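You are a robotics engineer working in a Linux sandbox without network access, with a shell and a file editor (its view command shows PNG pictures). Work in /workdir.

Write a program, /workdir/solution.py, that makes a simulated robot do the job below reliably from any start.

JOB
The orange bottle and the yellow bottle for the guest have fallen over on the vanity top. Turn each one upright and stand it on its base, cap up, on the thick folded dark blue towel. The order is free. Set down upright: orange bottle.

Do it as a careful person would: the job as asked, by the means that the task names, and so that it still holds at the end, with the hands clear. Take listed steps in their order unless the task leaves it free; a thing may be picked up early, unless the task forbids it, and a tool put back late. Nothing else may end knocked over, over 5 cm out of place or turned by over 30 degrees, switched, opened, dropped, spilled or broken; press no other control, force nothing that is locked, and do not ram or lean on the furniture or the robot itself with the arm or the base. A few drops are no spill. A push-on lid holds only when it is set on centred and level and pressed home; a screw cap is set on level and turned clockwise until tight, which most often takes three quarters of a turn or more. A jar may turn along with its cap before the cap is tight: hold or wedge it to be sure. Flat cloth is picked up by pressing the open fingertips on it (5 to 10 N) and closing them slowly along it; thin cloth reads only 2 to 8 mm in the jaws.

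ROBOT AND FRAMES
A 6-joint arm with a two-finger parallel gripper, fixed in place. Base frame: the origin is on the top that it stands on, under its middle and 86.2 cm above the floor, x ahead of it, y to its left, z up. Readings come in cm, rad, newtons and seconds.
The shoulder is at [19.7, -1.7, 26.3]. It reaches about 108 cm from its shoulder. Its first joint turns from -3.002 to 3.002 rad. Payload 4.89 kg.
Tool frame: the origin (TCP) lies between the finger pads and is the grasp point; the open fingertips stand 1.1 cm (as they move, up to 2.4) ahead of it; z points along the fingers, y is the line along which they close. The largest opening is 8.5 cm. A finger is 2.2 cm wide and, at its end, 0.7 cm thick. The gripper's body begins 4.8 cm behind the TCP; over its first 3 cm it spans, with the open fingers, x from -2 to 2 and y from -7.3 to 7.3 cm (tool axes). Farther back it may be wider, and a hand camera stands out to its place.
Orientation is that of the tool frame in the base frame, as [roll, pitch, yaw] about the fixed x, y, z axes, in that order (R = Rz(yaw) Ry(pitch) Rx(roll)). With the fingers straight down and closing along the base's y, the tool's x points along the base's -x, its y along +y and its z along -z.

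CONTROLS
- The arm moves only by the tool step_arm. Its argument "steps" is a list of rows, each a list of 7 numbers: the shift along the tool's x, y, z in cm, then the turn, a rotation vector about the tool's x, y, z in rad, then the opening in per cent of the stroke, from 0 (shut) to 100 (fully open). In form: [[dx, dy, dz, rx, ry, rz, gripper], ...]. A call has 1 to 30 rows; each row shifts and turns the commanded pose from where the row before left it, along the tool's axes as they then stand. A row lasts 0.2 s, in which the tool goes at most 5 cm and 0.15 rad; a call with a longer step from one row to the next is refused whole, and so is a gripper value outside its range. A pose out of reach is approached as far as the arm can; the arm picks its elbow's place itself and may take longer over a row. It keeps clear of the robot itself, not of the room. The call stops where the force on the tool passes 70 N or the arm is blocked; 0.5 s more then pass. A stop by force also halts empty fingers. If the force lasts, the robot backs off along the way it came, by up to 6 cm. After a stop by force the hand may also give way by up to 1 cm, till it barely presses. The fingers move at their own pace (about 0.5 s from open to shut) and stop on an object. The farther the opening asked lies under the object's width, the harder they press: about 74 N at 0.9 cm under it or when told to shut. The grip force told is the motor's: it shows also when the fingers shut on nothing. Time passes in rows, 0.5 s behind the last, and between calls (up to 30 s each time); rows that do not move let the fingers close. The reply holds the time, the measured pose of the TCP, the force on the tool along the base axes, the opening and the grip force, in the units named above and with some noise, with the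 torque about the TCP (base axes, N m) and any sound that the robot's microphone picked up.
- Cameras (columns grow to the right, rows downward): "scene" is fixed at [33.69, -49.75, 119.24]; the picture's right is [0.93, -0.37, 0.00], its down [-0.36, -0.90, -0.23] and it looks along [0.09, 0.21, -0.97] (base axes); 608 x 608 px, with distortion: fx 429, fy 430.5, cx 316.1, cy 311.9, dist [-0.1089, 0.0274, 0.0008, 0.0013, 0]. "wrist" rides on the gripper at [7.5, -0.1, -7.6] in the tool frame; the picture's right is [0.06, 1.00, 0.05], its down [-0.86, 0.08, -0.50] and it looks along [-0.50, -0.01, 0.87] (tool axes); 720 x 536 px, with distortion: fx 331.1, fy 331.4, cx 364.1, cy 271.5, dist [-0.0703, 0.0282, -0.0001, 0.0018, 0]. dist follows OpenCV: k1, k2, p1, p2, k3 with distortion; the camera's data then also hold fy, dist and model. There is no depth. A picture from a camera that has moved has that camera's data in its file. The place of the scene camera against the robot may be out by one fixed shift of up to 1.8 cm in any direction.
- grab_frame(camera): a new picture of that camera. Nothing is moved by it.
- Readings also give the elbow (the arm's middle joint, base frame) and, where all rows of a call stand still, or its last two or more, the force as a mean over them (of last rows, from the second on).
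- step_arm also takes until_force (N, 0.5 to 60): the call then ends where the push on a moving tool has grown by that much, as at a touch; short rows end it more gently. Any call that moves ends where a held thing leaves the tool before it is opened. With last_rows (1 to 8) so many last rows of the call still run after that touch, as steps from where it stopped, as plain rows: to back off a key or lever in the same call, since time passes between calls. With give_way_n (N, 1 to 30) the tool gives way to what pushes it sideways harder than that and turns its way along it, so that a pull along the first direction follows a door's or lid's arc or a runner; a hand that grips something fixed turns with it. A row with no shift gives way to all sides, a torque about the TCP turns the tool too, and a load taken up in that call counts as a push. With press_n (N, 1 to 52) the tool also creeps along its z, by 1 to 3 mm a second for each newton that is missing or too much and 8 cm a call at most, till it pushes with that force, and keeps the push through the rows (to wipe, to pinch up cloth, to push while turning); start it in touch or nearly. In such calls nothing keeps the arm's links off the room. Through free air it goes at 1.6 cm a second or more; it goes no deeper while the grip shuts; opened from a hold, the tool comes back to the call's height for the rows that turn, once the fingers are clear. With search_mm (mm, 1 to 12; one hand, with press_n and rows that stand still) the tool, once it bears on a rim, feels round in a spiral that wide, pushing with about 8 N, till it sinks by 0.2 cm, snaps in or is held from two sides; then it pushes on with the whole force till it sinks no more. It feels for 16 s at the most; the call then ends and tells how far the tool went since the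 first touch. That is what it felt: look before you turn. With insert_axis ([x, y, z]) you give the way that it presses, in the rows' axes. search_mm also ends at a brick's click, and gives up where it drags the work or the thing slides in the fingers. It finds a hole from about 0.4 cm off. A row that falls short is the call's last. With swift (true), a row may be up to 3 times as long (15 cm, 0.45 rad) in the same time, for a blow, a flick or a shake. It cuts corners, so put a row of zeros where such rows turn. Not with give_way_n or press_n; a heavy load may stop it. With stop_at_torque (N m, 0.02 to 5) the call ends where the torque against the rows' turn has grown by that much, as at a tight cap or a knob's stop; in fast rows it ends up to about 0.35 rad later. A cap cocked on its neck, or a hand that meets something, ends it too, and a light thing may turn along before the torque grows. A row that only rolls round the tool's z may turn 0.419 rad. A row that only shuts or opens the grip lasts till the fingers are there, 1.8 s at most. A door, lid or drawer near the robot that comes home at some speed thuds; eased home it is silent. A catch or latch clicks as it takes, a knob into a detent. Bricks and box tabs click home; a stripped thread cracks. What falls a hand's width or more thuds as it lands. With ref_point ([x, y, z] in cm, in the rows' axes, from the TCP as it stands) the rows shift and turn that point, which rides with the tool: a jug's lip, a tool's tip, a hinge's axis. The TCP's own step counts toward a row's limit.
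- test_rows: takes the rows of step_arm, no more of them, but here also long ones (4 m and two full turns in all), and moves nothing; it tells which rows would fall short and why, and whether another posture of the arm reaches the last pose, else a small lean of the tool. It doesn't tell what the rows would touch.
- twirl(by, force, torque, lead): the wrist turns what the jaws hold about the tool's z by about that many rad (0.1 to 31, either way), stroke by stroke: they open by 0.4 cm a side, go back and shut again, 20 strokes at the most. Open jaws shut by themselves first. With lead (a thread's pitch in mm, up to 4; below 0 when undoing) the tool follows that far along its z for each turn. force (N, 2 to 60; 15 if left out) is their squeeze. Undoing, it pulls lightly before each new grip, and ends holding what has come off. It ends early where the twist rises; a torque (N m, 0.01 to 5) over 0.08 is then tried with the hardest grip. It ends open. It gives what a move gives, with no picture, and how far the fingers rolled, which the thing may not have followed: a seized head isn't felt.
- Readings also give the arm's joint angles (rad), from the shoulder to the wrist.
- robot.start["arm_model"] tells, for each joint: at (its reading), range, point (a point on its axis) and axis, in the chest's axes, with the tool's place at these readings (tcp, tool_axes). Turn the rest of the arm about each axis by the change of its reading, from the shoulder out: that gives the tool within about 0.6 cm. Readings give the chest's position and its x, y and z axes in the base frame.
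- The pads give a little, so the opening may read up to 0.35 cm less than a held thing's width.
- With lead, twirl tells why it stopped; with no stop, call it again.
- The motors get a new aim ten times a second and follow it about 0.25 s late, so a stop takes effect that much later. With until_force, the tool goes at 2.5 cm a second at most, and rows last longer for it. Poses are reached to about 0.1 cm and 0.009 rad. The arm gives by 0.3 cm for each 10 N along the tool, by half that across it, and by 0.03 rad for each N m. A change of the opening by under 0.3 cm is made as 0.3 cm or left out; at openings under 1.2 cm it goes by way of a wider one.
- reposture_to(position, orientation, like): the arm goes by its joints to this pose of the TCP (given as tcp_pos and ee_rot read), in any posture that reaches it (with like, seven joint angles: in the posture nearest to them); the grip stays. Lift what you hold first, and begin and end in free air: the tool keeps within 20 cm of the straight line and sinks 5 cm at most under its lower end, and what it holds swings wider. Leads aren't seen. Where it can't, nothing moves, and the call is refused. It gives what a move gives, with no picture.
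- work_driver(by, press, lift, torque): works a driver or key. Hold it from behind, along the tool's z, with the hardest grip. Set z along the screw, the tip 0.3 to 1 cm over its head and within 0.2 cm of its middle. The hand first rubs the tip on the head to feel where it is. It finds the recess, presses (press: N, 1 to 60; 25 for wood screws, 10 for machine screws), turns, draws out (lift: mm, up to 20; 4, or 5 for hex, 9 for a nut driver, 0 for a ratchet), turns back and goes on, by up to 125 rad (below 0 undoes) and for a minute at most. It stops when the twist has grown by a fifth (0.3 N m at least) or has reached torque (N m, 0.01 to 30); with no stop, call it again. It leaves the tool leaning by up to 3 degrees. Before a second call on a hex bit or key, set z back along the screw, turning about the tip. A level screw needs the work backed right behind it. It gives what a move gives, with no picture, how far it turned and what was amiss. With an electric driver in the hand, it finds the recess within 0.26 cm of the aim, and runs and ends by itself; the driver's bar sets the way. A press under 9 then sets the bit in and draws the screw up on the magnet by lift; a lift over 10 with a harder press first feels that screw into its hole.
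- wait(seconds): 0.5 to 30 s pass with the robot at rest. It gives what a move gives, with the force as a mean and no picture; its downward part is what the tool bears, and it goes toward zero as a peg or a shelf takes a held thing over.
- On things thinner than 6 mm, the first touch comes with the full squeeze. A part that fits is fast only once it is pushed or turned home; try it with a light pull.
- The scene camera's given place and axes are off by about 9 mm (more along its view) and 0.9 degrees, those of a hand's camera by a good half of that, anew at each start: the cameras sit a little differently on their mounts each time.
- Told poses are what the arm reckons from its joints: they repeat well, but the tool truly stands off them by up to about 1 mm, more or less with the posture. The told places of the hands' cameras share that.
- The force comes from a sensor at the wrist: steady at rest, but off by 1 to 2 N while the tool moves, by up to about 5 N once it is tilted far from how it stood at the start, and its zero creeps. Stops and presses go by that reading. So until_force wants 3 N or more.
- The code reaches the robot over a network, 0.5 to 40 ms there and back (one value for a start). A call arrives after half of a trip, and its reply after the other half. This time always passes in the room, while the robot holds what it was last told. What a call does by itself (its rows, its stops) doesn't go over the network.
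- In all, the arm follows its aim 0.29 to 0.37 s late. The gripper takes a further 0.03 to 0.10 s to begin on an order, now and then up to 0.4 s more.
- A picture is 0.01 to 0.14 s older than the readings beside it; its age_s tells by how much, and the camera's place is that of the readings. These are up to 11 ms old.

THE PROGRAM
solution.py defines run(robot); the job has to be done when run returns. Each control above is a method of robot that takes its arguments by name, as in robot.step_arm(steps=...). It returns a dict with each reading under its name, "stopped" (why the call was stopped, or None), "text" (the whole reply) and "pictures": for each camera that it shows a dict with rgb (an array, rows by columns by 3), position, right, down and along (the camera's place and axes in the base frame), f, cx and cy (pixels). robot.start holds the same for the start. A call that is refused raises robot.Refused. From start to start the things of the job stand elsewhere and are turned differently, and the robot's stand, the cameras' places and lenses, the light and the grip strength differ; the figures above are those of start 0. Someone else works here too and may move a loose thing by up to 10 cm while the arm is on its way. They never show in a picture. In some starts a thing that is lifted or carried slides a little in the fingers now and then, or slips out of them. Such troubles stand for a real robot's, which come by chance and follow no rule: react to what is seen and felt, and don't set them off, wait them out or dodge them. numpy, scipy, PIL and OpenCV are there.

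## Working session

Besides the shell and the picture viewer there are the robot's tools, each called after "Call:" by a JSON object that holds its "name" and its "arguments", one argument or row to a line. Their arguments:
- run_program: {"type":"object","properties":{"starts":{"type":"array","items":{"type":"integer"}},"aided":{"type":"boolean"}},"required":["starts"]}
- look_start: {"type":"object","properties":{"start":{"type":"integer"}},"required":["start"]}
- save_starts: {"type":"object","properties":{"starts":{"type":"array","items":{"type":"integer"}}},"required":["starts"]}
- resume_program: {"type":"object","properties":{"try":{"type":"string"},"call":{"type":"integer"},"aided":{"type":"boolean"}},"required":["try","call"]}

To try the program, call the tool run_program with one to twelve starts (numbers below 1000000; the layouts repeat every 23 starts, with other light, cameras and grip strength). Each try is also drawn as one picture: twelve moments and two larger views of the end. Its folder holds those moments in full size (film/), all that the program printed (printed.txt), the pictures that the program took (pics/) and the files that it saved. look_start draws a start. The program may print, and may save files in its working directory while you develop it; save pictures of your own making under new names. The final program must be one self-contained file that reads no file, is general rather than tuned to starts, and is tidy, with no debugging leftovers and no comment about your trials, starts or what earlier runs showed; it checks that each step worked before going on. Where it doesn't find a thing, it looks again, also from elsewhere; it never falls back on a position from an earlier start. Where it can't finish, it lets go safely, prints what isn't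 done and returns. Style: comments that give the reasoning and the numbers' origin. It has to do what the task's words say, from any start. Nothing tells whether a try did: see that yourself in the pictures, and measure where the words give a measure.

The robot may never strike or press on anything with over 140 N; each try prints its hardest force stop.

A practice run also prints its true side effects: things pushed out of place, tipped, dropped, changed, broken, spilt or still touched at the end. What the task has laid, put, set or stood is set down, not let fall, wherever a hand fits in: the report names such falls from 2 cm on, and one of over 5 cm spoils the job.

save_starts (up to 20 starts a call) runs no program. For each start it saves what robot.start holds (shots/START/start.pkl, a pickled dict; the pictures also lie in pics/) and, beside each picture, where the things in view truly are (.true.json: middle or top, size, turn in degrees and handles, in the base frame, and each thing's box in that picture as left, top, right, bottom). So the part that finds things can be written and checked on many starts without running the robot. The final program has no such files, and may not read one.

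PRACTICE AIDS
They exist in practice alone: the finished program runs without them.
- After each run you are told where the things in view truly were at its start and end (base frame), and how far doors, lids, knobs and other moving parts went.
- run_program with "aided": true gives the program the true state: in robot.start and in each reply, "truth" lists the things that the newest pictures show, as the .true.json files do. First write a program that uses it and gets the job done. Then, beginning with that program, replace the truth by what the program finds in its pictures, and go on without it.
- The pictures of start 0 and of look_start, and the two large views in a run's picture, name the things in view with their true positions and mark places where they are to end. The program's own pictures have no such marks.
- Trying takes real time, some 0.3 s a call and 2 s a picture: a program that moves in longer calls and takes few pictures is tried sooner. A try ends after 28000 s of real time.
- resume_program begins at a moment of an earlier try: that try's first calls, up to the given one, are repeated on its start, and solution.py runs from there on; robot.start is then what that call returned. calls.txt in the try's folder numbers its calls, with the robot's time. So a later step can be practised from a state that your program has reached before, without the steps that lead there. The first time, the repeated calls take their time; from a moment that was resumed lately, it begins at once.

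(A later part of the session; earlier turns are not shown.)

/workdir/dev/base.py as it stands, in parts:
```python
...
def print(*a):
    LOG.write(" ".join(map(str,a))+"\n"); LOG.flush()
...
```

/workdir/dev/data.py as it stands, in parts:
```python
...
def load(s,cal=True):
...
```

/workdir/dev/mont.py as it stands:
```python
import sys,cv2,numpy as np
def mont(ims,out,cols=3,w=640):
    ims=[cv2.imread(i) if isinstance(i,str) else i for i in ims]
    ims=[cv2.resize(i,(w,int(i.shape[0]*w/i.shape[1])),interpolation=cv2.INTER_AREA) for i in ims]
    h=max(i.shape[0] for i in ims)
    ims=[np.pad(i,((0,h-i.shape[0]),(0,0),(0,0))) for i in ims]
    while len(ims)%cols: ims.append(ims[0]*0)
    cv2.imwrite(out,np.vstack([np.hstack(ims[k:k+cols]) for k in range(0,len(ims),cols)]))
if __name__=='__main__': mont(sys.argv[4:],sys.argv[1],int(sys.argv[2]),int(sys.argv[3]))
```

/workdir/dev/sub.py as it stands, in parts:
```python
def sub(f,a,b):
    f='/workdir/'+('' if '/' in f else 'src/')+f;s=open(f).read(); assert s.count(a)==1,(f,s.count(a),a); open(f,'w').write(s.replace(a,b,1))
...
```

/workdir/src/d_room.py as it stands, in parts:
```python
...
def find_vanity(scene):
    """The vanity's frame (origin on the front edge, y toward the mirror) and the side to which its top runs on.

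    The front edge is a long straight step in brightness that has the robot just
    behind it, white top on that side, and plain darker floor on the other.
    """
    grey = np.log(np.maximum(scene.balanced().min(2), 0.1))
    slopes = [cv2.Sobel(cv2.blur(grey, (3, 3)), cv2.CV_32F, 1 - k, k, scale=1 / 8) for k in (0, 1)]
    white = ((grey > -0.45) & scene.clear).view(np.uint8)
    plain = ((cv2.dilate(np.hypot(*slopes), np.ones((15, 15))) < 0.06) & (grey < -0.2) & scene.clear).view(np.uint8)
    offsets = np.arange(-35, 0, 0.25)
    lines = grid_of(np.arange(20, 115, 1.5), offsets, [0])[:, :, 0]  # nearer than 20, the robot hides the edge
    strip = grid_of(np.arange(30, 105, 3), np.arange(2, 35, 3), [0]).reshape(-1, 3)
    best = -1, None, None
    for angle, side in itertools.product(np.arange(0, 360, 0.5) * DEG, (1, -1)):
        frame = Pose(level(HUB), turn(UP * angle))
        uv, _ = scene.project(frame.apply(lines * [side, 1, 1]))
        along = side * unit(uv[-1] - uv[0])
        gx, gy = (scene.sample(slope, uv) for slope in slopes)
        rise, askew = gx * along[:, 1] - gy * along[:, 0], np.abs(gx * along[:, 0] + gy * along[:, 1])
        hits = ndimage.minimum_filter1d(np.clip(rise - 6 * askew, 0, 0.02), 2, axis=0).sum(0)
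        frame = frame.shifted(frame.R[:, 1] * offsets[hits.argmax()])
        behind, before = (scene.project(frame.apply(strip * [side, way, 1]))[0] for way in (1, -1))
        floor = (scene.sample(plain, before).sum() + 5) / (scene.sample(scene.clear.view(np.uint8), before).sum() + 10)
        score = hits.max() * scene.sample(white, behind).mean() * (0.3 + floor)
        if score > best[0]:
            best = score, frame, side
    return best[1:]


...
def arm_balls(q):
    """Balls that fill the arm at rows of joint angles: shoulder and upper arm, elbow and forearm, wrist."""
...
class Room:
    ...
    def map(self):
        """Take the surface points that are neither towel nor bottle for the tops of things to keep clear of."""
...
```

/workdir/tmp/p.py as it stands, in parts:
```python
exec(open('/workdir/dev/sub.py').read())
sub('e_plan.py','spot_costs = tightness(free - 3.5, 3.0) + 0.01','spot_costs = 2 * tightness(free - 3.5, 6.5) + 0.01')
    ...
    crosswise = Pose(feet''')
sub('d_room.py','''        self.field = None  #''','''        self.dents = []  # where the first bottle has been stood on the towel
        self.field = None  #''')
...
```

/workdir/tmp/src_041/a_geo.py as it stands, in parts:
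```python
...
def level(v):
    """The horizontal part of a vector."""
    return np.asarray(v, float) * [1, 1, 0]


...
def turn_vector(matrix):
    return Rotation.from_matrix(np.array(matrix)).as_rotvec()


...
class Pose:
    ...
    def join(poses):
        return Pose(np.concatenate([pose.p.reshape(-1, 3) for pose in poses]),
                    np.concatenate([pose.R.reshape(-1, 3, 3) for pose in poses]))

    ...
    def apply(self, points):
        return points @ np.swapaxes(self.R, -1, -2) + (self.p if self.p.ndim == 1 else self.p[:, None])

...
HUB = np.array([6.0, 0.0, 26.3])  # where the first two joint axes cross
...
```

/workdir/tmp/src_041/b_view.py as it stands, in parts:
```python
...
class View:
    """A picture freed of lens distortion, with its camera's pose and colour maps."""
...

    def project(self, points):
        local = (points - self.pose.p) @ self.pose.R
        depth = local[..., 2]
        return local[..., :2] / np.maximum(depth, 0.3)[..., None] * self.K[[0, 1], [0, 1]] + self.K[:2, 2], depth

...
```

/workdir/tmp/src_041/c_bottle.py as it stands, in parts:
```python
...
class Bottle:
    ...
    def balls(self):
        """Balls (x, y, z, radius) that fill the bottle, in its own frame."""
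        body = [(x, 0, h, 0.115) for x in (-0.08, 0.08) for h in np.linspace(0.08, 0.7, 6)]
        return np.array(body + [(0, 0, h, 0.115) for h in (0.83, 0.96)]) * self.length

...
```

```bash
cd /workdir && cat src/c_bottle.py; cat dev/hook.py; cat dev/sub.py; cat dev/rn.py
```

```text
# ----------------------------------------------------------------- bottles

class Shape:
    """A flattened bottle of unit length (foot to the flip lid's seam): z is its axis, x its wide side.

    profile: rows of height, half width, half thickness and squareness of the
    section (2 is an ellipse). labels: for the +y and the -y face, the lower
    and upper end of the white label and the part of the width that it covers.
    """

    BOX, CELL = np.array([(-0.21, -0.13, -0.02), (0.21, 0.13, 1.08)]), 0.005  # a box round it, cut into cells

    def __init__(self, colour, usual_length, profile, labels, coloured_up_to):
        self.colour, self.usual_length = colour, usual_length
        profile = np.array(profile)
        self.section = PchipInterpolator(profile[:, 0], profile[:, 1:])
        self.top = profile[-1, 0]
        heights = np.unique(np.concatenate([profile[:, 0], np.arange(0.05, self.top, 0.025)]).round(3))
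        angles = np.linspace(0, 2 * np.pi, 48, endpoint=False)
        self.rings = np.array([self.surface(h, angles) for h in heights])
        self.normals = np.array([self.normal(h, angles) for h in heights])
        # The rims are listed twice, the second time with the normal of the end face.
        self.rings = np.concatenate([self.rings[:1], self.rings, self.rings[-1:]])
        self.normals = np.concatenate([0 * self.normals[:1] - UP, self.normals, 0 * self.normals[:1] + UP])
        x, y, z = np.moveaxis(self.rings, 2, 0)
        self.coloured = z <= coloured_up_to
        borders = []
        for face, (low, high, part) in zip((1, -1), labels):
            self.coloured &= ~((y * face > 0) & (z > low) & (z < high) & (np.abs(x) < part * x.max(1, keepdims=True)))
            edge = np.arccos(part ** (self.section(0.3)[2] / 2))
            borders += [(h, face * a, face * way, 0) for h in np.arange(low + 0.03, high - 0.02, 0.04)
                        for a, way in ((edge, 1), (np.pi - edge, -1))]
            borders += [(high, face * a, 0, -1) for a in np.linspace(edge + 0.2, np.pi - edge - 0.2, 9)]
        # Points where label or cap begin: place, surface normal, and the way out of the colour.
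        borders = [(self.surface(h, a), self.normal(h, a),
                    unit(self.surface(h + 0.01 * dh, a + 0.01 * da) - self.surface(h, a))) for h, a, da, dh in borders]
        if coloured_up_to < self.top:
            borders += [(self.surface(0.92, a), heading(a), UP) for a in angles]
        self.borders = np.array(borders)
        self.coarse_skin, self.fine_skin = self.skin(13, 12), self.skin(42, 48)
        cells = grid_of(*[np.arange(low, high, self.CELL) for low, high in zip(*self.BOX)])
        filled = np.abs(cells[..., 1]) < self.depth(cells, 1)
        self.cells = filled.astype(np.int8)  # 0 outside, 1 under label or white cap, 2 under the colour
        self.cells[filled] += self.coloured_near(cells[filled])

    def coloured_near(self, points):
        return self.coloured.ravel()[cKDTree(self.rings.reshape(-1, 3)).query(points)[1]]

    def depth(self, points, k):
        """Half the bottle's extent along its axis k (0 or 1) on the lines through these points."""
        heights = np.clip(points[..., 2], 0, self.top)
        *halves, squareness = np.moveaxis(self.section(heights), -1, 0)
        rest = np.maximum(1 - np.abs(points[..., 1 - k] / halves[1 - k]) ** squareness, 0)
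        return halves[k] * rest ** (1 / squareness) * (heights == points[..., 2])

    def cells_at(self, points):
        index = np.moveaxis((points - self.BOX[0]) / self.CELL + 0.5, -1, 0).astype(int)
        return self.cells.ravel()[np.ravel_multi_index(index, self.cells.shape, mode="clip")]

    def meets_colour(self, rays):
        """For rows of points along rays, whether the first that is in the bottle is under its colour."""
        cells = self.cells_at(rays)
        return cells[np.arange(len(cells)), (cells > 0).argmax(1)] == 2

    def skin(self, rows, columns):
        """The coloured patches of the surface: their places, and normals as long as their areas."""
        angles = np.linspace(0, 2 * np.pi, columns, endpoint=False)
        corners = np.array([self.surface(h, angles) for h in np.linspace(0, self.top, rows + 1)])
        corners = np.concatenate([corners[:1] * UP, corners, corners[-1:] * UP])
        beside = np.roll(corners, -1, 1)
        places = (corners[:-1] + corners[1:] + beside[:-1] + beside[1:]).reshape(-1, 3) / 4
        areas = np.cross(beside[1:] - corners[:-1], corners[1:] - beside[:-1]).reshape(-1, 3) / 2
        coloured = self.coloured_near(places)
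        return places[coloured], areas[coloured]

    def surface(self, height, angle):
        a, b, squareness = self.section(height)
        c, s = np.cos(angle), np.sin(angle)
        return np.stack([a * np.sign(c) * np.abs(c) ** (2 / squareness),
                         b * np.sign(s) * np.abs(s) ** (2 / squareness), height + 0 * c], axis=-1)

    def normal(self, height, angle):
        around = self.surface(height, angle + 0.05) - self.surface(height, angle - 0.05)
        along = self.surface(min(height + 0.004, self.top), angle) - self.surface(max(height - 0.004, 0), angle)
        return unit(np.cross(around, along))


# Proportions measured from calibrated pictures of the two bottles. Their size is fitted anew each time.
ORANGE = Shape("orange", 18.0,
               [(0.0, 0.180, 0.107, 2.55), (0.02, 0.188, 0.112, 2.55), (0.15, 0.192, 0.115, 2.55),
                (0.38, 0.178, 0.109, 2.55), (0.62, 0.193, 0.116, 2.55), (0.70, 0.185, 0.111, 2.55),
                (0.80, 0.137, 0.096, 2.35), (0.90, 0.096, 0.097, 2.0), (0.915, 0.098, 0.098, 2.0),
                (0.92, 0.110, 0.110, 2.0), (1.05, 0.110, 0.110, 2.0)],
               labels=[(0.27, 0.60, 0.91), (0.11, 0.537, 0.86)], coloured_up_to=0.913)
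YELLOW = Shape("yellow", 20.0,
               [(0.0, 0.186, 0.105, 2.5), (0.02, 0.192, 0.110, 2.5), (0.38, 0.194, 0.113, 2.5),
                (0.68, 0.193, 0.112, 2.5), (0.75, 0.183, 0.103, 2.5), (0.82, 0.137, 0.091, 2.3),
                (0.90, 0.093, 0.094, 2.0), (0.915, 0.101, 0.101, 2.0),
                (0.92, 0.103, 0.103, 2.0), (1.046, 0.103, 0.103, 2.0)],
               labels=[(0.09, 0.63, 0.90), (0.11, 0.573, 0.845)], coloured_up_to=1.1)

LOOSE = [3, 3, 3, 0.4, 0.4, 0.4]  # how far off a rough guess may be; see Bottle.fitted
NEAR = [1, 1, 0.5, 0.1, 0.1, 0.2, 0.01]  # and one from a moment ago
FINE = (0.7, 0.5, 0.4, 0.3, 0.3)  # how far from the outline a good guess looks for edges, round by round
GOOD_MATCH = 0.55  # the bottles mostly reach 0.75 and more
FAIR_MATCH = 0.45  # enough where a bottle is expected, though it be shaded or partly hidden


class Bottle:
    """A shape at a pose (origin in the middle of its foot), with a length."""

    def __init__(self, shape, pose, length):
        self.shape, self.pose, self.length = shape, pose, length

    @property
    def axis(self):
        return self.pose.R[:, 2]

    @property
    def lean(self):
        return np.arccos(np.clip(self.axis[2], -1, 1))

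    @property
    def middle(self):
        return self.on_axis(0.5)

    def on_axis(self, height):
        return self.pose.p + self.axis * height * self.length

    def at(self, pose):
        return Bottle(self.shape, pose, self.length)

    def points(self):
        return self.pose.apply(self.shape.rings * self.length)

    def balls(self):
        """Balls (x, y, z, radius) that fill the bottle, in its own frame."""
        body = [(x, 0, h, 0.115) for x in (-0.08, 0.08) for h in np.linspace(0.08, 0.7, 6)]
        return np.array(body + [(0, 0, h, 0.115) for h in (0.83, 0.96)]) * self.length

    def widths(self, heights):
        """Its width and its thickness between pads at these heights; a pad reaches about 1.3 to either side."""
        pads = np.add.outer([-1.3, 0, 1.3], heights) / self.length
        return 2 * self.length * self.shape.section(np.clip(pads, 0, self.shape.top)).max(0).T[:2]

    def gap_to(self, other):
        """How far foot or cap are from those of another pose of this bottle."""
        return max(np.linalg.norm(self.on_axis(h) - other.on_axis(h)) for h in (0, 1))

    def silhouette(self, view, margin=0.0):
        """Mask of the pixels that the bottle covers, grown by a margin."""
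        uv, depth = view.project(self.pose.apply(self.shape.rings * self.length + margin * self.shape.normals))
        mask = np.zeros(view.clear.shape, np.uint8)
        for k in np.nonzero(np.minimum(depth[1:].max(1), depth[:-1].max(1)) > 0.5)[0]:
            cv2.fillConvexPoly(mask, cv2.convexHull(uv[k:k + 2][depth[k:k + 2] > 0.5].round().astype(np.int32)), 1)
        return mask

    def outline(self, view):
        """Points where the colour should end in a view, with the outward direction in the picture."""
        shape, points = self.shape, self.points()
        normals = shape.normals @ self.pose.R.T
        facing = (normals * unit(view.pose.p - points)).sum(2)
        places, ways = [], []
        for along in (0, 1):  # the contour runs where the surface turns away from the camera
            ahead = [np.roll(a, -1, along) for a in (facing, points, normals, shape.coloured)]
            crossed = (facing * ahead[0] < 0) & shape.coloured & ahead[3]
            crossed[-1] = False
            part = (facing[crossed] / (facing[crossed] - ahead[0][crossed]))[:, None]
            places.append(points[crossed] * (1 - part) + ahead[1][crossed] * part)
            ways.append(normals[crossed] * (1 - part) + ahead[2][crossed] * part)
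        contour = sum(map(len, places))
        border = self.pose.apply(shape.borders[:, 0] * self.length)
        shown = ((shape.borders[:, 1] @ self.pose.R.T) * unit(view.pose.p - border)).sum(1) > 0
        places = np.concatenate(places + [border[shown]])
        ways = np.concatenate(ways + [shape.borders[shown, 2] @ self.pose.R.T])
        uv, depth = view.project(places)
        outward = unit(view.project(places + 0.01 * ways)[0] - uv)
        hidden = (view.sample(self.silhouette(view), uv + 2.5 * outward) > 0.5) & (np.arange(len(uv)) < contour)
        # A strip of colour under 5 pixels wide, as beside a label, is lost in the blur.
        apart = uv[None] - uv[:, None]
        inward, sideways = -(apart * outward[:, None]).sum(2), (apart * outward[:, None, ::-1]) @ [1, -1]
        spacing = 0.03 * self.length * view.K[0, 0] / np.maximum(depth, 1)[:, None]
        thin = ((outward @ outward.T < -0.5) & (np.abs(inward) < 5) & (np.abs(sideways) < spacing)).any(1)
        keep = view.shows(uv + 3 * outward, depth) & view.shows(uv - 3 * outward, depth) & ~hidden & ~thin
        return places[keep], uv[keep], depth[keep], outward[keep]

    def misses(self, view, reach):
        """The outline, and how many pixels outward of it the colour really ends (NaN: not within reach cm)."""
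        places, uv, depth, outward = self.outline(view)
        span = np.clip(reach * view.K[0, 0] / depth, 2.0, 90.0)
        steps = np.linspace(-1, 1, 31) * span[:, None]
        along = uv[:, None] + steps[..., None] * outward[:, None]
        colour = view.sample(view.colour(self.shape.colour), along) - 0.5
        ends = (colour[:, :-1] > 0) & (colour[:, 1:] <= 0) & view.shows(along[:, 1:], depth[:, None])
        k = np.where(ends, np.abs(steps[:, :-1] + steps[:, 1:]), np.inf).argmin(1)
        rows = np.arange(len(k))
        inside, outside = colour[rows, k], colour[rows, k + 1]
        miss = steps[rows, k] + inside / np.maximum(inside - outside, 1e-6) * span / 15
        return places, uv, depth, outward, np.where(ends.any(1), miss, np.nan)

    def match(self, views, within=0.25):
        """The part of the outline that these views confirm."""
        found = [hit for view in views for hit in np.isfinite(self.misses(view, within)[-1])]
        return sum(found) / (len(found) + 5)

    def overlap(self, views):
        return overlaps(self.shape.colour, self.shape.fine_skin,
                        self.middle[None], self.pose.R[None], np.array([self.length]), views)[0]

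    def fitted(self, views, spread, reaches=(1.5, 1.0, 1.0) + FINE):
        """The pose and length near these that best fit the outline to the views.

        spread tells how far off they may be: shift, turn and the length's relative error.
        """
        trust = np.diag(1 / np.array(spread))
        bottle = self
        for reach in reaches:
            drift = np.concatenate([bottle.middle - self.middle, turn_vector(bottle.pose.R @ self.pose.R.T),
                                    [np.log(bottle.length / self.length)]])
            rows, values = [trust], [-trust @ drift]
            for view in views:
                places, uv, depth, outward, miss = bottle.misses(view, reach)
                # A point's shift along this direction is what moves the outline outward.
                flat = view.local_rays(uv)[:, :2]
                across = np.column_stack([outward, -(outward * flat).sum(1)]) @ view.pose.R.T
                pixel = depth / view.K[0, 0]
                error = 2 * np.hypot(0.7 * pixel, 0.04)  # doubled, as neighbours err alike
                weight = 1 / error / np.sqrt(1 + (miss * pixel / np.maximum(0.3 * reach, pixel)) ** 2)
                arm = places - bottle.middle
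                found = np.isfinite(miss)
                rows.append((np.column_stack([across, np.cross(arm, across), (arm * across).sum(1)])
                             * weight[:, None])[found])
                values.append((miss * pixel * weight)[found])
            step = np.linalg.lstsq(np.concatenate(rows), np.concatenate(values), rcond=None)[0]
            R, length = turn(step[3:6]) @ bottle.pose.R, bottle.length * np.exp(np.clip(step[6], -0.2, 0.2))
            bottle = Bottle(self.shape, Pose(bottle.middle + step[:3], R).backed(length / 2), length)
        return bottle

    def confirmed(self, views):
        """This bottle as the views show it, or None if it is not about where it was."""
        seen = self.fitted(views, NEAR)
        return seen if seen.gap_to(self) < 2.0 and seen.match(views) > FAIR_MATCH else None

    def traced(self, view, reach=0.4):
        """This bottle, outlined by just the edges that this view shows, so that even a small move of it is seen."""
        _, uv, depth, outward, miss = self.misses(view, reach)
        places = view.pose.apply(view.local_rays(uv + miss[:, None] * outward) * depth[:, None])
        marks = np.stack([(places - self.pose.p) / self.length, unit(view.pose.p - places),
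                          outward @ view.pose.R.T[:2]], axis=1)
        shape = copy.copy(self.shape)
        shape.coloured, shape.borders = np.zeros_like(shape.coloured), marks[np.isfinite(miss)] @ self.pose.R
        return Bottle(shape, self.pose, self.length)


def overlaps(colour, skin, middles, axes, lengths, views):
    """For many guessed bottles: how much of their colour the views confirm, less what they deny (cm2 a view)."""
    places, areas = skin
    points = middles[:, None] + (places - 0.5 * UP) @ axes.transpose(0, 2, 1) * lengths[:, None, None]
    areas = areas @ axes.transpose(0, 2, 1) * lengths[:, None, None] ** 2
    total = np.zeros(len(middles))
    for view in views:
        uv, _ = view.project(points)
        vote = view.sample((2 * view.colour(colour).astype(np.int8) - 1) * view.clear, uv)
        total += (vote * np.maximum((areas * unit(view.pose.p - points)).sum(2), 0)).sum(1)
    return total / len(views)


def colour_clumps(colour, views, grid):
    """The largest clumps of grid points that have this colour in most of the views showing them."""
    shown, coloured = np.zeros(grid.shape[:3]), np.zeros(grid.shape[:3])
    for view in views:
        uv, depth = view.project(grid)
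        shows = view.shows(uv, depth)
        shown += shows
        coloured += shows * view.sample(cv2.dilate(view.colour(colour), np.ones((5, 5), np.uint8)), uv)
    clumps, count = ndimage.label((coloured > 1.5) & (coloured > 0.7 * shown), np.ones((3, 3, 3)))
    weights = ndimage.sum(coloured ** 2, clumps, np.arange(1, count + 1))
    return [grid[clumps == k + 1] for k in np.argsort(-weights)[:5]]


def nearest_views(views, place, count):
    seeing = [view for view in views if view.shows(*view.project(place[None]))[0]]
    return sorted(seeing, key=lambda view: np.linalg.norm(view.pose.p - place))[:count]


def guess_bottle(shape, clump, views, lean, sizes):
    """A rough guess at a bottle with about this lean: many random poses, the best of which are varied ever less."""
    random, count = np.random.default_rng(0), 3000 if lean else 1500
    angles = random.uniform(0, 2 * np.pi, (count, 3))
    angles[:, 1] = random.normal(lean, 0.25 if lean else 0.08, count)
    axes = Rotation.from_euler("ZYZ", angles).as_matrix()
    lengths = random.uniform(*sizes, count)
    middles = random.choice(clump, count) + axes[:, :, 2] * (random.uniform(-0.4, 0.5, count) * lengths)[:, None]
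    for spread in (1.2, 1.0, 0.8, 0.6, 0.4, 0.3):
        best = np.repeat(np.argsort(-overlaps(shape.colour, shape.coarse_skin, middles, axes, lengths, views))[:30], 20)
        noise = random.normal(0, spread, (len(best), 7)) * [0.7, 0.7, 1.2, *[0.12 if lean else 0.04] * 2, 0.4, 0.6]
        noise[::20] = 0
        middles, axes = middles[best] + noise[:, :3], axes[best] @ turn(noise[:, 3:6])
        lengths = np.clip(lengths[best] + noise[:, 6], *sizes)
    k = overlaps(shape.colour, shape.coarse_skin, middles, axes, lengths, views).argmax()
    return Bottle(shape, Pose(middles[k], axes[k]).backed(0.5 * lengths[k]), lengths[k])


def credible(bottle, views):
    """Whether a bottle could rest like this, and shows as much colour as a real one does from above (cm2)."""
    return bottle.lean < 110 * DEG and bottle.overlap(views) > (5 if bottle.lean < 20 * DEG else 20)


def find_bottle(shape, views, grid, length=None):
    """The bottle of this shape (and length, if that is known) that the views show among the grid's points, or None."""
    sizes = np.multiply((0.97, 1.03), length) if length else np.multiply((0.83, 1.17), shape.usual_length)
    found = []
    for clump, lean in itertools.product(colour_clumps(shape.colour, views, grid), (0, np.pi / 2)):
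        near = nearest_views(views, clump.mean(0), 4)
        guess = len(near) > 1 and guess_bottle(shape, clump, near, lean, sizes)
        if not guess or guess.overlap(near) < (12 if lean else 3):
            continue
        # A bottle looks much the same end for end or rolled over, so each of these is fitted too.
        fits = [guess.at(Pose(guess.middle, guess.pose.R @ turn([flip, 0, 0]) @ turn(roll * UP)).backed(guess.length / 2))
                for flip in {0, 2 * lean} for roll in np.arange(6) * np.pi / 3]
        for keep, reaches in ((3, (2.0, 1.5, 1.0, 0.7)), (1, (1.5, 1.0, 1.0) + FINE)):
            fits = [fit.fitted(near, LOOSE + [0.01 if length else 0.1], reaches) for fit in fits]
            fits = sorted(fits, key=lambda fit: -fit.overlap(near) * fit.match(near))[:keep]
        best, match = fits[0], fits[0].match(near)
        if 0.95 * sizes[0] < best.length < 1.05 * sizes[1] and match > GOOD_MATCH and credible(best, near):
            found.append((match * best.overlap(near), best))
    return max(found, key=lambda entry: entry[0])[1] if found else None


# ======================= DEV HOOK =======================
import pickle, time, traceback, functools
_LOG=open('log.txt','w'); _T={}; _N=[0]; _S={'t':0,'calls':0}
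np.set_printoptions(precision=2,suppress=True,linewidth=200)
def log(*a):
    _LOG.write('%6.1f '%_S['t']+' '.join('%.2f'%x if isinstance(x,(float,np.floating)) else str(x) for x in a)+'\n');_LOG.flush()
def _true(shape):
    name='shower gel bottle' if shape.colour=='orange' else 'junior shampoo bottle'
    if name not in _T or name+' flip lid' not in _T: return None
    b=_T[name];l=_T[name+' flip lid'];c=np.array(b['centre']);z=unit(np.array(l['centre'])-c)
    if b['_n']!=l['_n']: return None
    return Bottle(shape,Pose(c-z*b['size'][2]/2,axes_from(z,np.array(l['axis']))),b['size'][2])
def _f(v,d=1): return '('+','.join('%.*f'%(d,x) for x in v)+')'
def _bd(b):
    if b is None: return 'None'
    s='%s%s lean %.1f L %.1f'%(b.shape.colour[0],_f(b.middle,0),b.lean/DEG,b.length);t=_true(b.shape);R=b.pose.R
    if t: s+=' | err%s ax%s yaw%.0f true%s L %.1f'%(_f((b.middle-t.middle)@R),_f(((b.axis-t.axis)@R)[:2]/DEG),np.degrees(np.arctan((t.pose.R[:,0]@R[:,1])/(t.pose.R[:,0]@R[:,0]))),_f((t.axis@axes_from(UP,R[:,0]+1e-6))[:2]/DEG) if t.lean<.5 else '%.0f'%(t.lean/DEG),t.length)
    else:
        t=_T.get('shower gel bottle' if b.shape.colour=='orange' else 'junior shampoo bottle')
        if t: s+=' | err%s truetilt %s'%(_f((b.middle-t['centre'])@R),t.get('tilt'))
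    return s
def _hd(hold,b): return 'tilt%.1f h%.3f s%.2f cam%+.0f'%(np.degrees(np.arcsin(-hold.R[2,2])),hold.p[2]/b.length,-hold.p[:2]@unit(hold.R[:2,2]),np.sign(hold.R[2,0]))
class _Robot:
    def __init__(s,r): s.r=r;s.start=r.start;s.Refused=r.Refused;s.last=r.start
    def __getattr__(s,name):
        def f(**kw):
            r=getattr(s.r,name)(**kw);_S['calls']+=1
            if 't' in r: _S['t']=r['t']
            if 'tcp_pos' in r: s.last=r
            for t in r.get('truth') or []: _T[t['name']]=dict(t,_n=_S['calls'])
            if name=='grab_frame':
                pickle.dump(dict(r,reading={k:v for k,v in s.last.items() if k not in('pictures','truth')}),open('snap%03d.pkl'%_N[0],'wb'));log('    snap',_N[0],kw['camera']);_N[0]+=1
            elif name=='test_rows': log('    test',r.get('would fall short'),'|',r['text'][:60])
            else: log('    #%d'%_S['calls'],name,len(kw.get('steps',[])),{k:v for k,v in kw.items() if k!='steps'} or '',r['tcp_pos'],'F',r.get('mean force',r['ft_force']),'w',r['gripper_width'],r['finger_force'],'q',np.array(r['joint angles'])[[0,1,3,4,5,6]],' '.join('%s%s'%(t['name'][0],t.get('tilt')) for t in r.get('truth') or [] if t['name'] in('shower gel bottle','junior shampoo bottle')),r['stopped'] or '',*[(k,r[k]) for k in r if 'sound' in k or 'hear' in k])
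            return r
        return f
def _wrap(cls,name,after):
    f=getattr(cls,name)
    def g(self,*a,**k):
        t0=time.process_time()
        try: r=f(self,*a,**k)
        except Exception as e:
            log('!!',name,repr(e));raise
        try: log(name,*['(%.0fs)'%(time.process_time()-t0)]*(time.process_time()-t0>1.5),*after(self,r,*a))
        except Exception as e: log('HOOK',name,repr(e))
        return r
    setattr(cls,name,g)
def _state(j):
    r=j.room;tw=r.towel
    pickle.dump(dict(seat=(j.arm.seat.p,j.arm.seat.R),vanity=(r.vanity.p,r.vanity.R),side=r.side,camera=(r.camera.p,r.camera.R),table=r.table,towel=tw and (tw.pose.p,tw.pose.R,tw.half,tw.blue),bottles=[(b.pose.p,b.pose.R,b.length) if b else None for b in map(r.bottles.get,(ORANGE,YELLOW))],bare=r.bare,points=r.points),open('room%03d.pkl'%_N[0],'wb'))
    return ['table',r.table,'towel',tw and _f(tw.pose.p)+_f(2*tw.half),_T.get('folded hand towel',{}).get('centre'),*['\n         '+_bd(r.bottles.get(s)) for s in SHAPES]]
_wrap(Job,'survey',lambda j,r,*a:_state(j));_wrap(Job,'look_round',lambda j,r,*a:_state(j))
_wrap(Job,'choose',lambda j,r,b,*a:['cost',r[0].cost,_hd(r[0].hold,b),'w',r[0].width,'uv',j.room.towel.pose.inverse().apply(r[1].p)[:2],'yaw',np.degrees(np.arctan2(*(j.room.towel.pose.R.T@r[1].R[:,0])[1::-1]))])
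_wrap(Job,'confirm',lambda j,r,*a:[_bd(r)])
_wrap(Job,'check_hold',lambda j,r,*a:['in_hand','slip'+_f((j.load.slip*[1,1,57.3,57.3])[:3+(abs(j.load.slip[3])>.01)]+0),_hd(j.load.hold,j.load.bottle),_bd(j.load.held_by(j.arm.pose))])
_wrap(Job,'close_on',lambda j,r,*a:[_hd(r.hold,r.bottle),_bd(r.bottle)])
for _n in('stand_on_top','stand_first','stand_second','put_down','recover'): _wrap(Job,_n,lambda j,r,*a:['DONE'])
_run=run
def run(robot):
    try: _run(_Robot(robot))
    except Exception: log(traceback.format_exc());print(traceback.format_exc()[-300:])
def sub(f,a,b):
    f='/workdir/'+('' if '/' in f else 'src/')+f;s=open(f).read(); assert s.count(a)==1,(f,s.count(a),a); open(f,'w').write(s.replace(a,b,1))
def cut(f,a,z,b):
    "replace from the start of a up to (not including) z"
    f='/workdir/'+('' if '/' in f else 'src/')+f;s=open(f).read(); i=s.index(a); j=s.index(z,i) if z else len(s); open(f,'w').write(s[:i]+b+s[j:])
exec(open('/workdir/dev/data.py').read())
NAMES={'orange':'shower gel bottle','yellow':'junior shampoo bottle'}
def snaps(run):
    d='/workdir/runs/'+run;rs=sorted(glob.glob(d+'/room*.pkl'))
    seat=Pose(*pickle.load(open(rs[0],'rb'))['seat']) if rs else Pose(np.zeros(3),np.eye(3))
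    def get(n):
        r=pickle.load(open(d+'/snap%03d.pkl'%n,'rb'));rd=r['reading'];tool=Pose(rd['tcp_pos'],Rotation.from_euler('xyz',rd['ee_rot']).as_matrix())
        if 'wrist' in r['pictures']: v=View(r['pictures']['wrist'],tool,rd['gripper_width']);v.pose=v.told@seat
        else: v=View(r['pictures']['scene']);v.tool=tool
        v.T={t['name']:t for t in r.get('truth') or []};v.rd=rd;return v
    return get,len(glob.glob(d+'/snap*.pkl'))
def tb(T,sh):
    n=NAMES[sh.colour]
    if n not in T or n+' flip lid' not in T: return None
    b=T[n];l=T[n+' flip lid'];c=np.array(b['centre']);z=unit(np.array(l['centre'])-c)
    return Bottle(sh,Pose(c-z*b['size'][2]/2,axes_from(z,np.array(l['axis']))),b['size'][2])
```

```bash
cd /workdir && cat dev/data.py; ls runs | wc -l; ls shots; ls runs/042_start42 | head -30; cat dev/f.sh; cat dev/ew.py | head -60
```

```text
import glob,pickle,sys,time
for f in sorted(glob.glob('/workdir/src/[a-e]_*.py')): exec(compile(open(f).read(),f,'exec'))
sys.path.insert(0,'/workdir/dev')
from mont import mont
np.set_printoptions(precision=2,suppress=True,linewidth=170)
STARTS=[0,6,8,9,15,17,21,1]
def load(s,cal=True):
    d=f'/workdir/runs/009_start{s}'
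    st=pickle.load(open(d+'/start.pkl','rb'))
    c=st['pictures']['wrist']; P=Pose(st['tcp_pos'],Rotation.from_euler('xyz',st['ee_rot']).as_matrix())
    mount=P.inverse()@View(c).pose
    W=[];S=[View(st['pictures']['scene'])];T={t['name']:t for t in st['truth']};ALL={}
    for f in sorted(glob.glob(d+'/snap*.pkl')):
        r=pickle.load(open(f,'rb'))
        for t in r['truth']: T[t['name']]=t; ALL[t['name'],round(t['centre'][0]/4),round(t['centre'][1]/4)]=t
        if 'wrist' in f:
            c=r['pictures']['wrist']; W.append(View(c,View(c).pose@mount.inverse(),8.5))
        else: S.append(View(r['pictures']['scene']))
    T['all']=list(ALL.values())
    if cal:
        seat=Pose(*pickle.load(open(d+'/seat.pk','rb')))
        for v in W: v.pose=v.told@seat
    return W,S,T
131
0
1
10
11
12
13
14
15
16
17
18
19
2
20
21
22
23
24
25
3
4
5
6
7
8
9
calls.txt
film
film.png
log.txt
pics
printed.txt
room012.pkl
room022.pkl
room032.pkl
snap000.pkl
snap001.pkl
snap002.pkl
snap003.pkl
snap004.pkl
snap005.pkl
snap006.pkl
snap007.pkl
snap008.pkl
snap009.pkl
snap010.pkl
snap011.pkl
snap012.pkl
snap013.pkl
snap014.pkl
snap015.pkl
snap016.pkl
snap017.pkl
snap018.pkl
snap019.pkl
snap020.pkl
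#!/bin/bash
grep -v snap /workdir/runs/$1/log.txt | awk -v a=$2 -v b=$3 '$1+0>0{t=$1} t>=a && t<=b' | sed -E 's/q \[[^]]*\]//; s/ 0 \{.seconds.: ([0-9.]+)\}//; s/\{.until_force.: ([0-9]+)[0-9.]*\}/u\1/; s/step_arm/s/; s/, /,/g; s/ +/ /g' | cut -c1-${4:-170}
import sys,re
# very compact: true leans (wide,thin) at each trace, tilt changes, troubles
for d in sys.argv[1:]:
    out=[];last={}
    for l in open('runs/%s/log.txt'%d):
        t=l[:6].strip()
        if '    #' in l:
            cur={k:int(v) for k,v in re.findall(r' ([sj])(\d+)',l.split('q [')[1])}
            ch=['%s%d'%('OY'[k=='j'],v) for k,v in cur.items() if abs(v-last.get(k,v))>=3 and not(v>80 and last[k]>80)]
            m=re.search(r'#(\d+) (\w+) (\d+).* w (\S+)',l)
            if ch: out.append('[#%s%s w%.1f %s]'%(m[1],m[2][0],float(m[4]),' '.join(ch)))
            if 'left the' in l: out.append('LEFT')
            last.update({k:v for k,v in cur.items() if k not in last or abs(v-last[k])>=3})
        elif '!!' in l:
            m=re.search(r"!! (\S+) (.*)",l)
            if m[1].startswith(('stand','look','surv','put')): out.append('!!%s %s'%(t,m[2][8:75]))
        elif 'follow_trace' in l or 'in_hand' in l:
            m=re.search(r'true(\S+)',l);s=re.search(r'slip(\S+)',l);s=s[1].replace('.0','') if s else '(0,0,0)';out.append((m[1] if m else '.')+('' if s=='(0,0,0)' else '~'+s))
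        elif ' choose ' in l and 'cost' in l: out.append('\n %s '%t+re.sub(r'\s+',' ',l[l.index('cost')+5:]).split('yaw')[0])
        elif 'DONE' in l: out.append(l.split()[1]+' OK')
        elif ' look_round ' in l and 'table' in l: out.append('LOOK')
        elif l.strip()=='None': out.append('None')
        elif 'NOTE' in l: out.append(l[l.index('NOTE')+5:].strip())
    print('==',d,' '.join(out))
```

Call:
{"name": "save_starts", "arguments": {
  "starts": [1000,1001,1002,1003,1004,1005,1006,1007,1008,1009,1010,1011,1012,1013,1014,1015,1016,1017,1018,1019]
}}

```text
shots/1000: start.pkl, pics/000_scene.true.json, pics/000_wrist.true.json
shots/1001: start.pkl, pics/000_scene.true.json, pics/000_wrist.true.json
shots/1002: start.pkl, pics/000_scene.true.json, pics/000_wrist.true.json
shots/1003: start.pkl, pics/000_scene.true.json, pics/000_wrist.true.json
shots/1004: start.pkl, pics/000_scene.true.json, pics/000_wrist.true.json
shots/1005: start.pkl, pics/000_scene.true.json, pics/000_wrist.true.json
shots/1006: start.pkl, pics/000_scene.true.json, pics/000_wrist.true.json
shots/1007: start.pkl, pics/000_scene.true.json, pics/000_wrist.true.json
shots/1008: start.pkl, pics/000_scene.true.json, pics/000_wrist.true.json
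shots/1009: start.pkl, pics/000_scene.true.json, pics/000_wrist.true.json
shots/1010: start.pkl, pics/000_scene.true.json, pics/000_wrist.true.json
shots/1011: start.pkl, pics/000_scene.true.json, pics/000_wrist.true.json
shots/1012: start.pkl, pics/000_scene.true.json, pics/000_wrist.true.json
shots/1013: start.pkl, pics/000_scene.true.json, pics/000_wrist.true.json
shots/1014: start.pkl, pics/000_scene.true.json, pics/000_wrist.true.json
shots/1015: start.pkl, pics/000_scene.true.json, pics/000_wrist.true.json
shots/1016: start.pkl, pics/000_scene.true.json, pics/000_wrist.true.json
shots/1017: start.pkl, pics/000_scene.true.json, pics/000_wrist.true.json
shots/1018: start.pkl, pics/000_scene.true.json, pics/000_wrist.true.json
shots/1019: start.pkl, pics/000_scene.true.json, pics/000_wrist.true.json
```

Call:
{"name": "save_starts", "arguments": {
  "starts": [1020,1021,1022,1023,1024,1025,1026,1027,1028,1029,1030,1031,1032,1033,1034,1035,1036,1037,1038,1039]
}}

```text
start 1020: the simulator could not run this start; take another
shots/1021: start.pkl, pics/000_scene.true.json, pics/000_wrist.true.json
shots/1022: start.pkl, pics/000_scene.true.json, pics/000_wrist.true.json
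shots/1023: start.pkl, pics/000_scene.true.json, pics/000_wrist.true.json
shots/1024: start.pkl, pics/000_scene.true.json, pics/000_wrist.true.json
shots/1025: start.pkl, pics/000_scene.true.json, pics/000_wrist.true.json
shots/1026: start.pkl, pics/000_scene.true.json, pics/000_wrist.true.json
shots/1027: start.pkl, pics/000_scene.true.json, pics/000_wrist.true.json
shots/1028: start.pkl, pics/000_scene.true.json, pics/000_wrist.true.json
shots/1029: start.pkl, pics/000_scene.true.json, pics/000_wrist.true.json
shots/1030: start.pkl, pics/000_scene.true.json, pics/000_wrist.true.json
shots/1031: start.pkl, pics/000_scene.true.json, pics/000_wrist.true.json
shots/1032: start.pkl, pics/000_scene.true.json, pics/000_wrist.true.json
shots/1033: start.pkl, pics/000_scene.true.json, pics/000_wrist.true.json
shots/1034: start.pkl, pics/000_scene.true.json, pics/000_wrist.true.json
shots/1035: start.pkl, pics/000_scene.true.json, pics/000_wrist.true.json
shots/1036: start.pkl, pics/000_scene.true.json, pics/000_wrist.true.json
shots/1037: start.pkl, pics/000_scene.true.json, pics/000_wrist.true.json
shots/1038: start.pkl, pics/000_scene.true.json, pics/000_wrist.true.json
shots/1039: start.pkl, pics/000_scene.true.json, pics/000_wrist.true.json
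```

```bash
cd /workdir; cat dev/mont.py; python - <<'E'
import pickle,json
s=pickle.load(open('shots/1000/start.pkl','rb'))
print(s.keys()); print(s['joint angles'],s['tcp_pos'])
print([ (t['name'],t.get('centre')) for t in json.load(open('shots/1000/pics/000_scene.true.json'))['things']] if 'things' in json.load(open('shots/1000/pics/000_scene.true.json')) else str(json.load(open('shots/1000/pics/000_scene.true.json')))[:1500])
E
```

```text
import sys,cv2,numpy as np
def mont(ims,out,cols=3,w=640):
    ims=[cv2.imread(i) if isinstance(i,str) else i for i in ims]
    ims=[cv2.resize(i,(w,int(i.shape[0]*w/i.shape[1])),interpolation=cv2.INTER_AREA) for i in ims]
    h=max(i.shape[0] for i in ims)
    ims=[np.pad(i,((0,h-i.shape[0]),(0,0),(0,0))) for i in ims]
    while len(ims)%cols: ims.append(ims[0]*0)
    cv2.imwrite(out,np.vstack([np.hstack(ims[k:k+cols]) for k in range(0,len(ims),cols)]))
if __name__=='__main__': mont(sys.argv[4:],sys.argv[1],int(sys.argv[2]),int(sys.argv[3]))
dict_keys(['stopped', 'text', 't', 'tcp_pos', 'ee_rot', 'ft_force', 'ft_torque', 'gripper_width', 'finger_force', 'joint angles', 'elbow', 'chest position', 'chest axes', 'pictures', 'arm_model'])
[0.648, -0.168, 0.0, 1.897, 1.731, 1.573, 0.642] [31.17, 35.74, 37.75]
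[('shower gel bottle', [58.8, 5.9, 2.9]), ('folded hand towel', [35.4, 0.6, 1.7]), ('junior shampoo bottle', [95.4, 18.0, 18.6]), ('spray bottle trigger', [3.5, 44.8, 22.9]), ('left mirror door', [23.0, 47.3, 67.6]), ('bath salts lid', [31.3, 52.4, 7.5]), ('bath salts jar', [31.3, 52.4, 3.6]), ('face cloth', [35.7, 28.6, -0.6]), ('lid', [19.2, 55.4, 4.2]), ('spray bottle', [5.0, 48.4, 13.3]), ('measuring jug', [3.9, 26.7, 6.8]), ('body butter jar', [19.2, 55.4, 1.7]), ('right mirror door', [62.9, 45.6, 67.6])]
```

```bash
cd /workdir && cat > dev/t56.py <<'E'
exec(open('/workdir/dev/data.py').read())
import re
from multiprocessing import Pool
items=[]
for f in glob.glob('shots/*/start.pkl'):
    items.append((int(f.split('/')[1]),f))
for f in glob.glob('runs/04[12]_start*/snap001.pkl'):
    n=int(re.search(r'start(\d+)',f)[1])
    if n>25: items.append((n,f))
def get(f):
    s=pickle.load(open(f,'rb')); rd=s.get('reading',s)
    return View(s['pictures']['scene']),np.array(rd['joint angles'])[[0,1,3,4,5,6]]
def one(it):
    n,f=it; v,q=get(f); out=[]
    for masked in (0,1):
        if masked: v=v.without_balls(np.concatenate(arm_balls(q[None]),axis=1)[0])
        fr,side=find_vanity(v)
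        out.append((round(np.degrees(turn_vector(fr.R)[2]),1),round((fr.p-level(HUB))@fr.R[:,1],1),side))
    return n,out
if __name__=='__main__':
    with Pool(2) as p: R=p.map(one,items)
    for lay in range(23):
        print(lay,' | '.join('%d %s'%(n,'%g %g %d'%o[1] if o[0]==o[1] else '%g %g %d'%o[0]+' -> %g %g %d'%o[1]) for n,o in sorted(R) if n%23==lay))
E
python - <<'E'
exec(open('/workdir/dev/sub.py').read())
sub('b_view.py','''    def project(self, points):''','''    def without_balls(self, balls):
        """This view, less what these balls (x, y, z, radius) hide, with a margin for the camera's told place."""
        view, hidden = copy.copy(self), np.zeros_like(self.framed)
        for uv, depth, radius in zip(*self.project(balls[:, :3]), balls[:, 3]):
            cv2.circle(hidden, uv.round().astype(int), round((radius + 2) * self.K[0, 0] / max(depth, 5)), 1, -1)
        view.clear = self.clear & (hidden == 0)
        return view

    def project(self, points):''')
sub('d_room.py','''    slopes = [cv2.Sobel(cv2.blur(grey, (3, 3)), cv2.CV_32F, 1 - k, k, scale=1 / 8) for k in (0, 1)]''','''    slopes = [cv2.Sobel(cv2.blur(grey, (3, 3)), cv2.CV_32F, 1 - k, k, scale=1 / 8) * scene.clear for k in (0, 1)]''')
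E
OMP_NUM_THREADS=1 python dev/t56.py
```

```text
0 0 -43.5 -21 1 | 23 -45 -16.8 1 | 1012 -45 -16.8 1 | 1035 -44 -21.5 1
1 1 3.5 -13.2 1 | 24 4 -11.3 1 | 1013 2.5 -9.8 1 | 1036 2.5 -9.5 1 -> 2 -9 1
2 2 6 -16 1 | 25 7 -17.5 1 | 1014 7.5 -15.2 1 | 1037 6.5 -14 1
3 3 3.5 -12 1 | 1015 4 -7 1 | 1038 3.5 -9.5 1
4 4 2 -10 1 | 27 1.5 -10.2 1 | 1016 2 -12.5 1 | 1039 2 -9 1
5 5 4 -8 1 | 28 5 -9.8 1 -> 5 -9.5 1 | 1017 5 -11 1
6 6 -3.5 -9.5 1 | 29 -5 -10 1 | 1018 -5 -10 1
7 7 -49 -17.2 1 | 30 -49.5 -15.8 1 | 1019 -49.5 -18.3 1
8 8 6 -17.7 1 | 31 5.5 -12 1
9 9 -3.5 -11 1 | 32 -3.5 -10.5 1 | 55 -3.5 -12.2 1 | 1021 -4 -10.5 1
10 10 -5 -16.8 1 | 1022 -4.5 -15.5 1
11 11 -2 -20.8 1 -> -2.5 -19.8 1 | 1000 -3 -16 1 | 1023 -2 -17.8 1
12 12 -51 -18.5 1 | 35 -51.5 -16.5 1 -> -52 -15.7 1 | 58 -51.5 -19.3 1 | 1001 -51.5 -19.3 1 -> -51.5 -19 1 | 1024 -51 -17.2 1
13 13 2.5 -18 1 | 36 2 -16.8 1 | 1002 2.5 -16 1 | 1025 1.5 -15.7 1
14 14 6.5 -12.2 1 | 37 6.5 -10 1 | 1003 4.5 -7 1 | 1026 6 -8.7 1
15 15 -179 -13 -1 | 38 1 -12.8 1 | 1004 179.5 -12.5 -1 | 1027 -178 -12.3 -1
16 16 -3 -11.2 1 | 39 -1.5 -17 1 | 1005 -3 -10.5 1 | 1028 -2.5 -14.8 1
17 17 6.5 -12.5 1 | 40 6 -10 1 | 1006 6.5 -11.2 1 | 1029 6.5 -10.5 1
18 18 -3.5 -15.2 1 | 41 -3.5 -20.2 1 -> -4 -19.3 1 | 1007 -5.5 -15.5 1 | 1030 -3.5 -16 1
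19 19 -93.5 -17 1 | 42 -114.5 -19.5 1 -> -95 -14.5 1 | 1008 -93 -16.3 1 | 1031 -94 -17.5 1
20 20 -42.5 -16.2 1 | 43 -42 -18 1 | 1009 -41 -16.3 1 | 1032 -176.5 -12.5 -1
21 21 6 -15 1 | 44 5.5 -14.8 1 | 1010 6 -14.5 1 | 1033 6 -12.2 1
22 22 -5 -14.3 1 | 45 -5.5 -14.8 1 | 1011 -5 -11.5 1 | 1034 -6 -11 1 -> -5 -12 1
```

```bash
cd /workdir && cat > dev/t57.py <<'E'
exec(open('/workdir/dev/t56.py').read().split("if __name__")[0])
ims=[]
for n in map(int,sys.argv[1:]):
    v,q=get(dict(items)[n]); v=v.without_balls(np.concatenate(arm_balls(q[None]),axis=1)[0])
    fr,side=find_vanity(v); im=v.rgb[:,:,::-1].copy(); im[~v.clear]=im[~v.clear]*[.7,.7,1]
    uv=v.project(fr.apply(np.array([[0,0,0],[110*side,0,0],[110*side,30,0]])))[0].astype(np.int32)
    cv2.polylines(im,[uv],False,(0,255,0),1); ims.append(im)
mont(ims,'tmp/a.png',3,430)
E
python dev/t57.py 1032 42 1009
```

```text
(no output)
```

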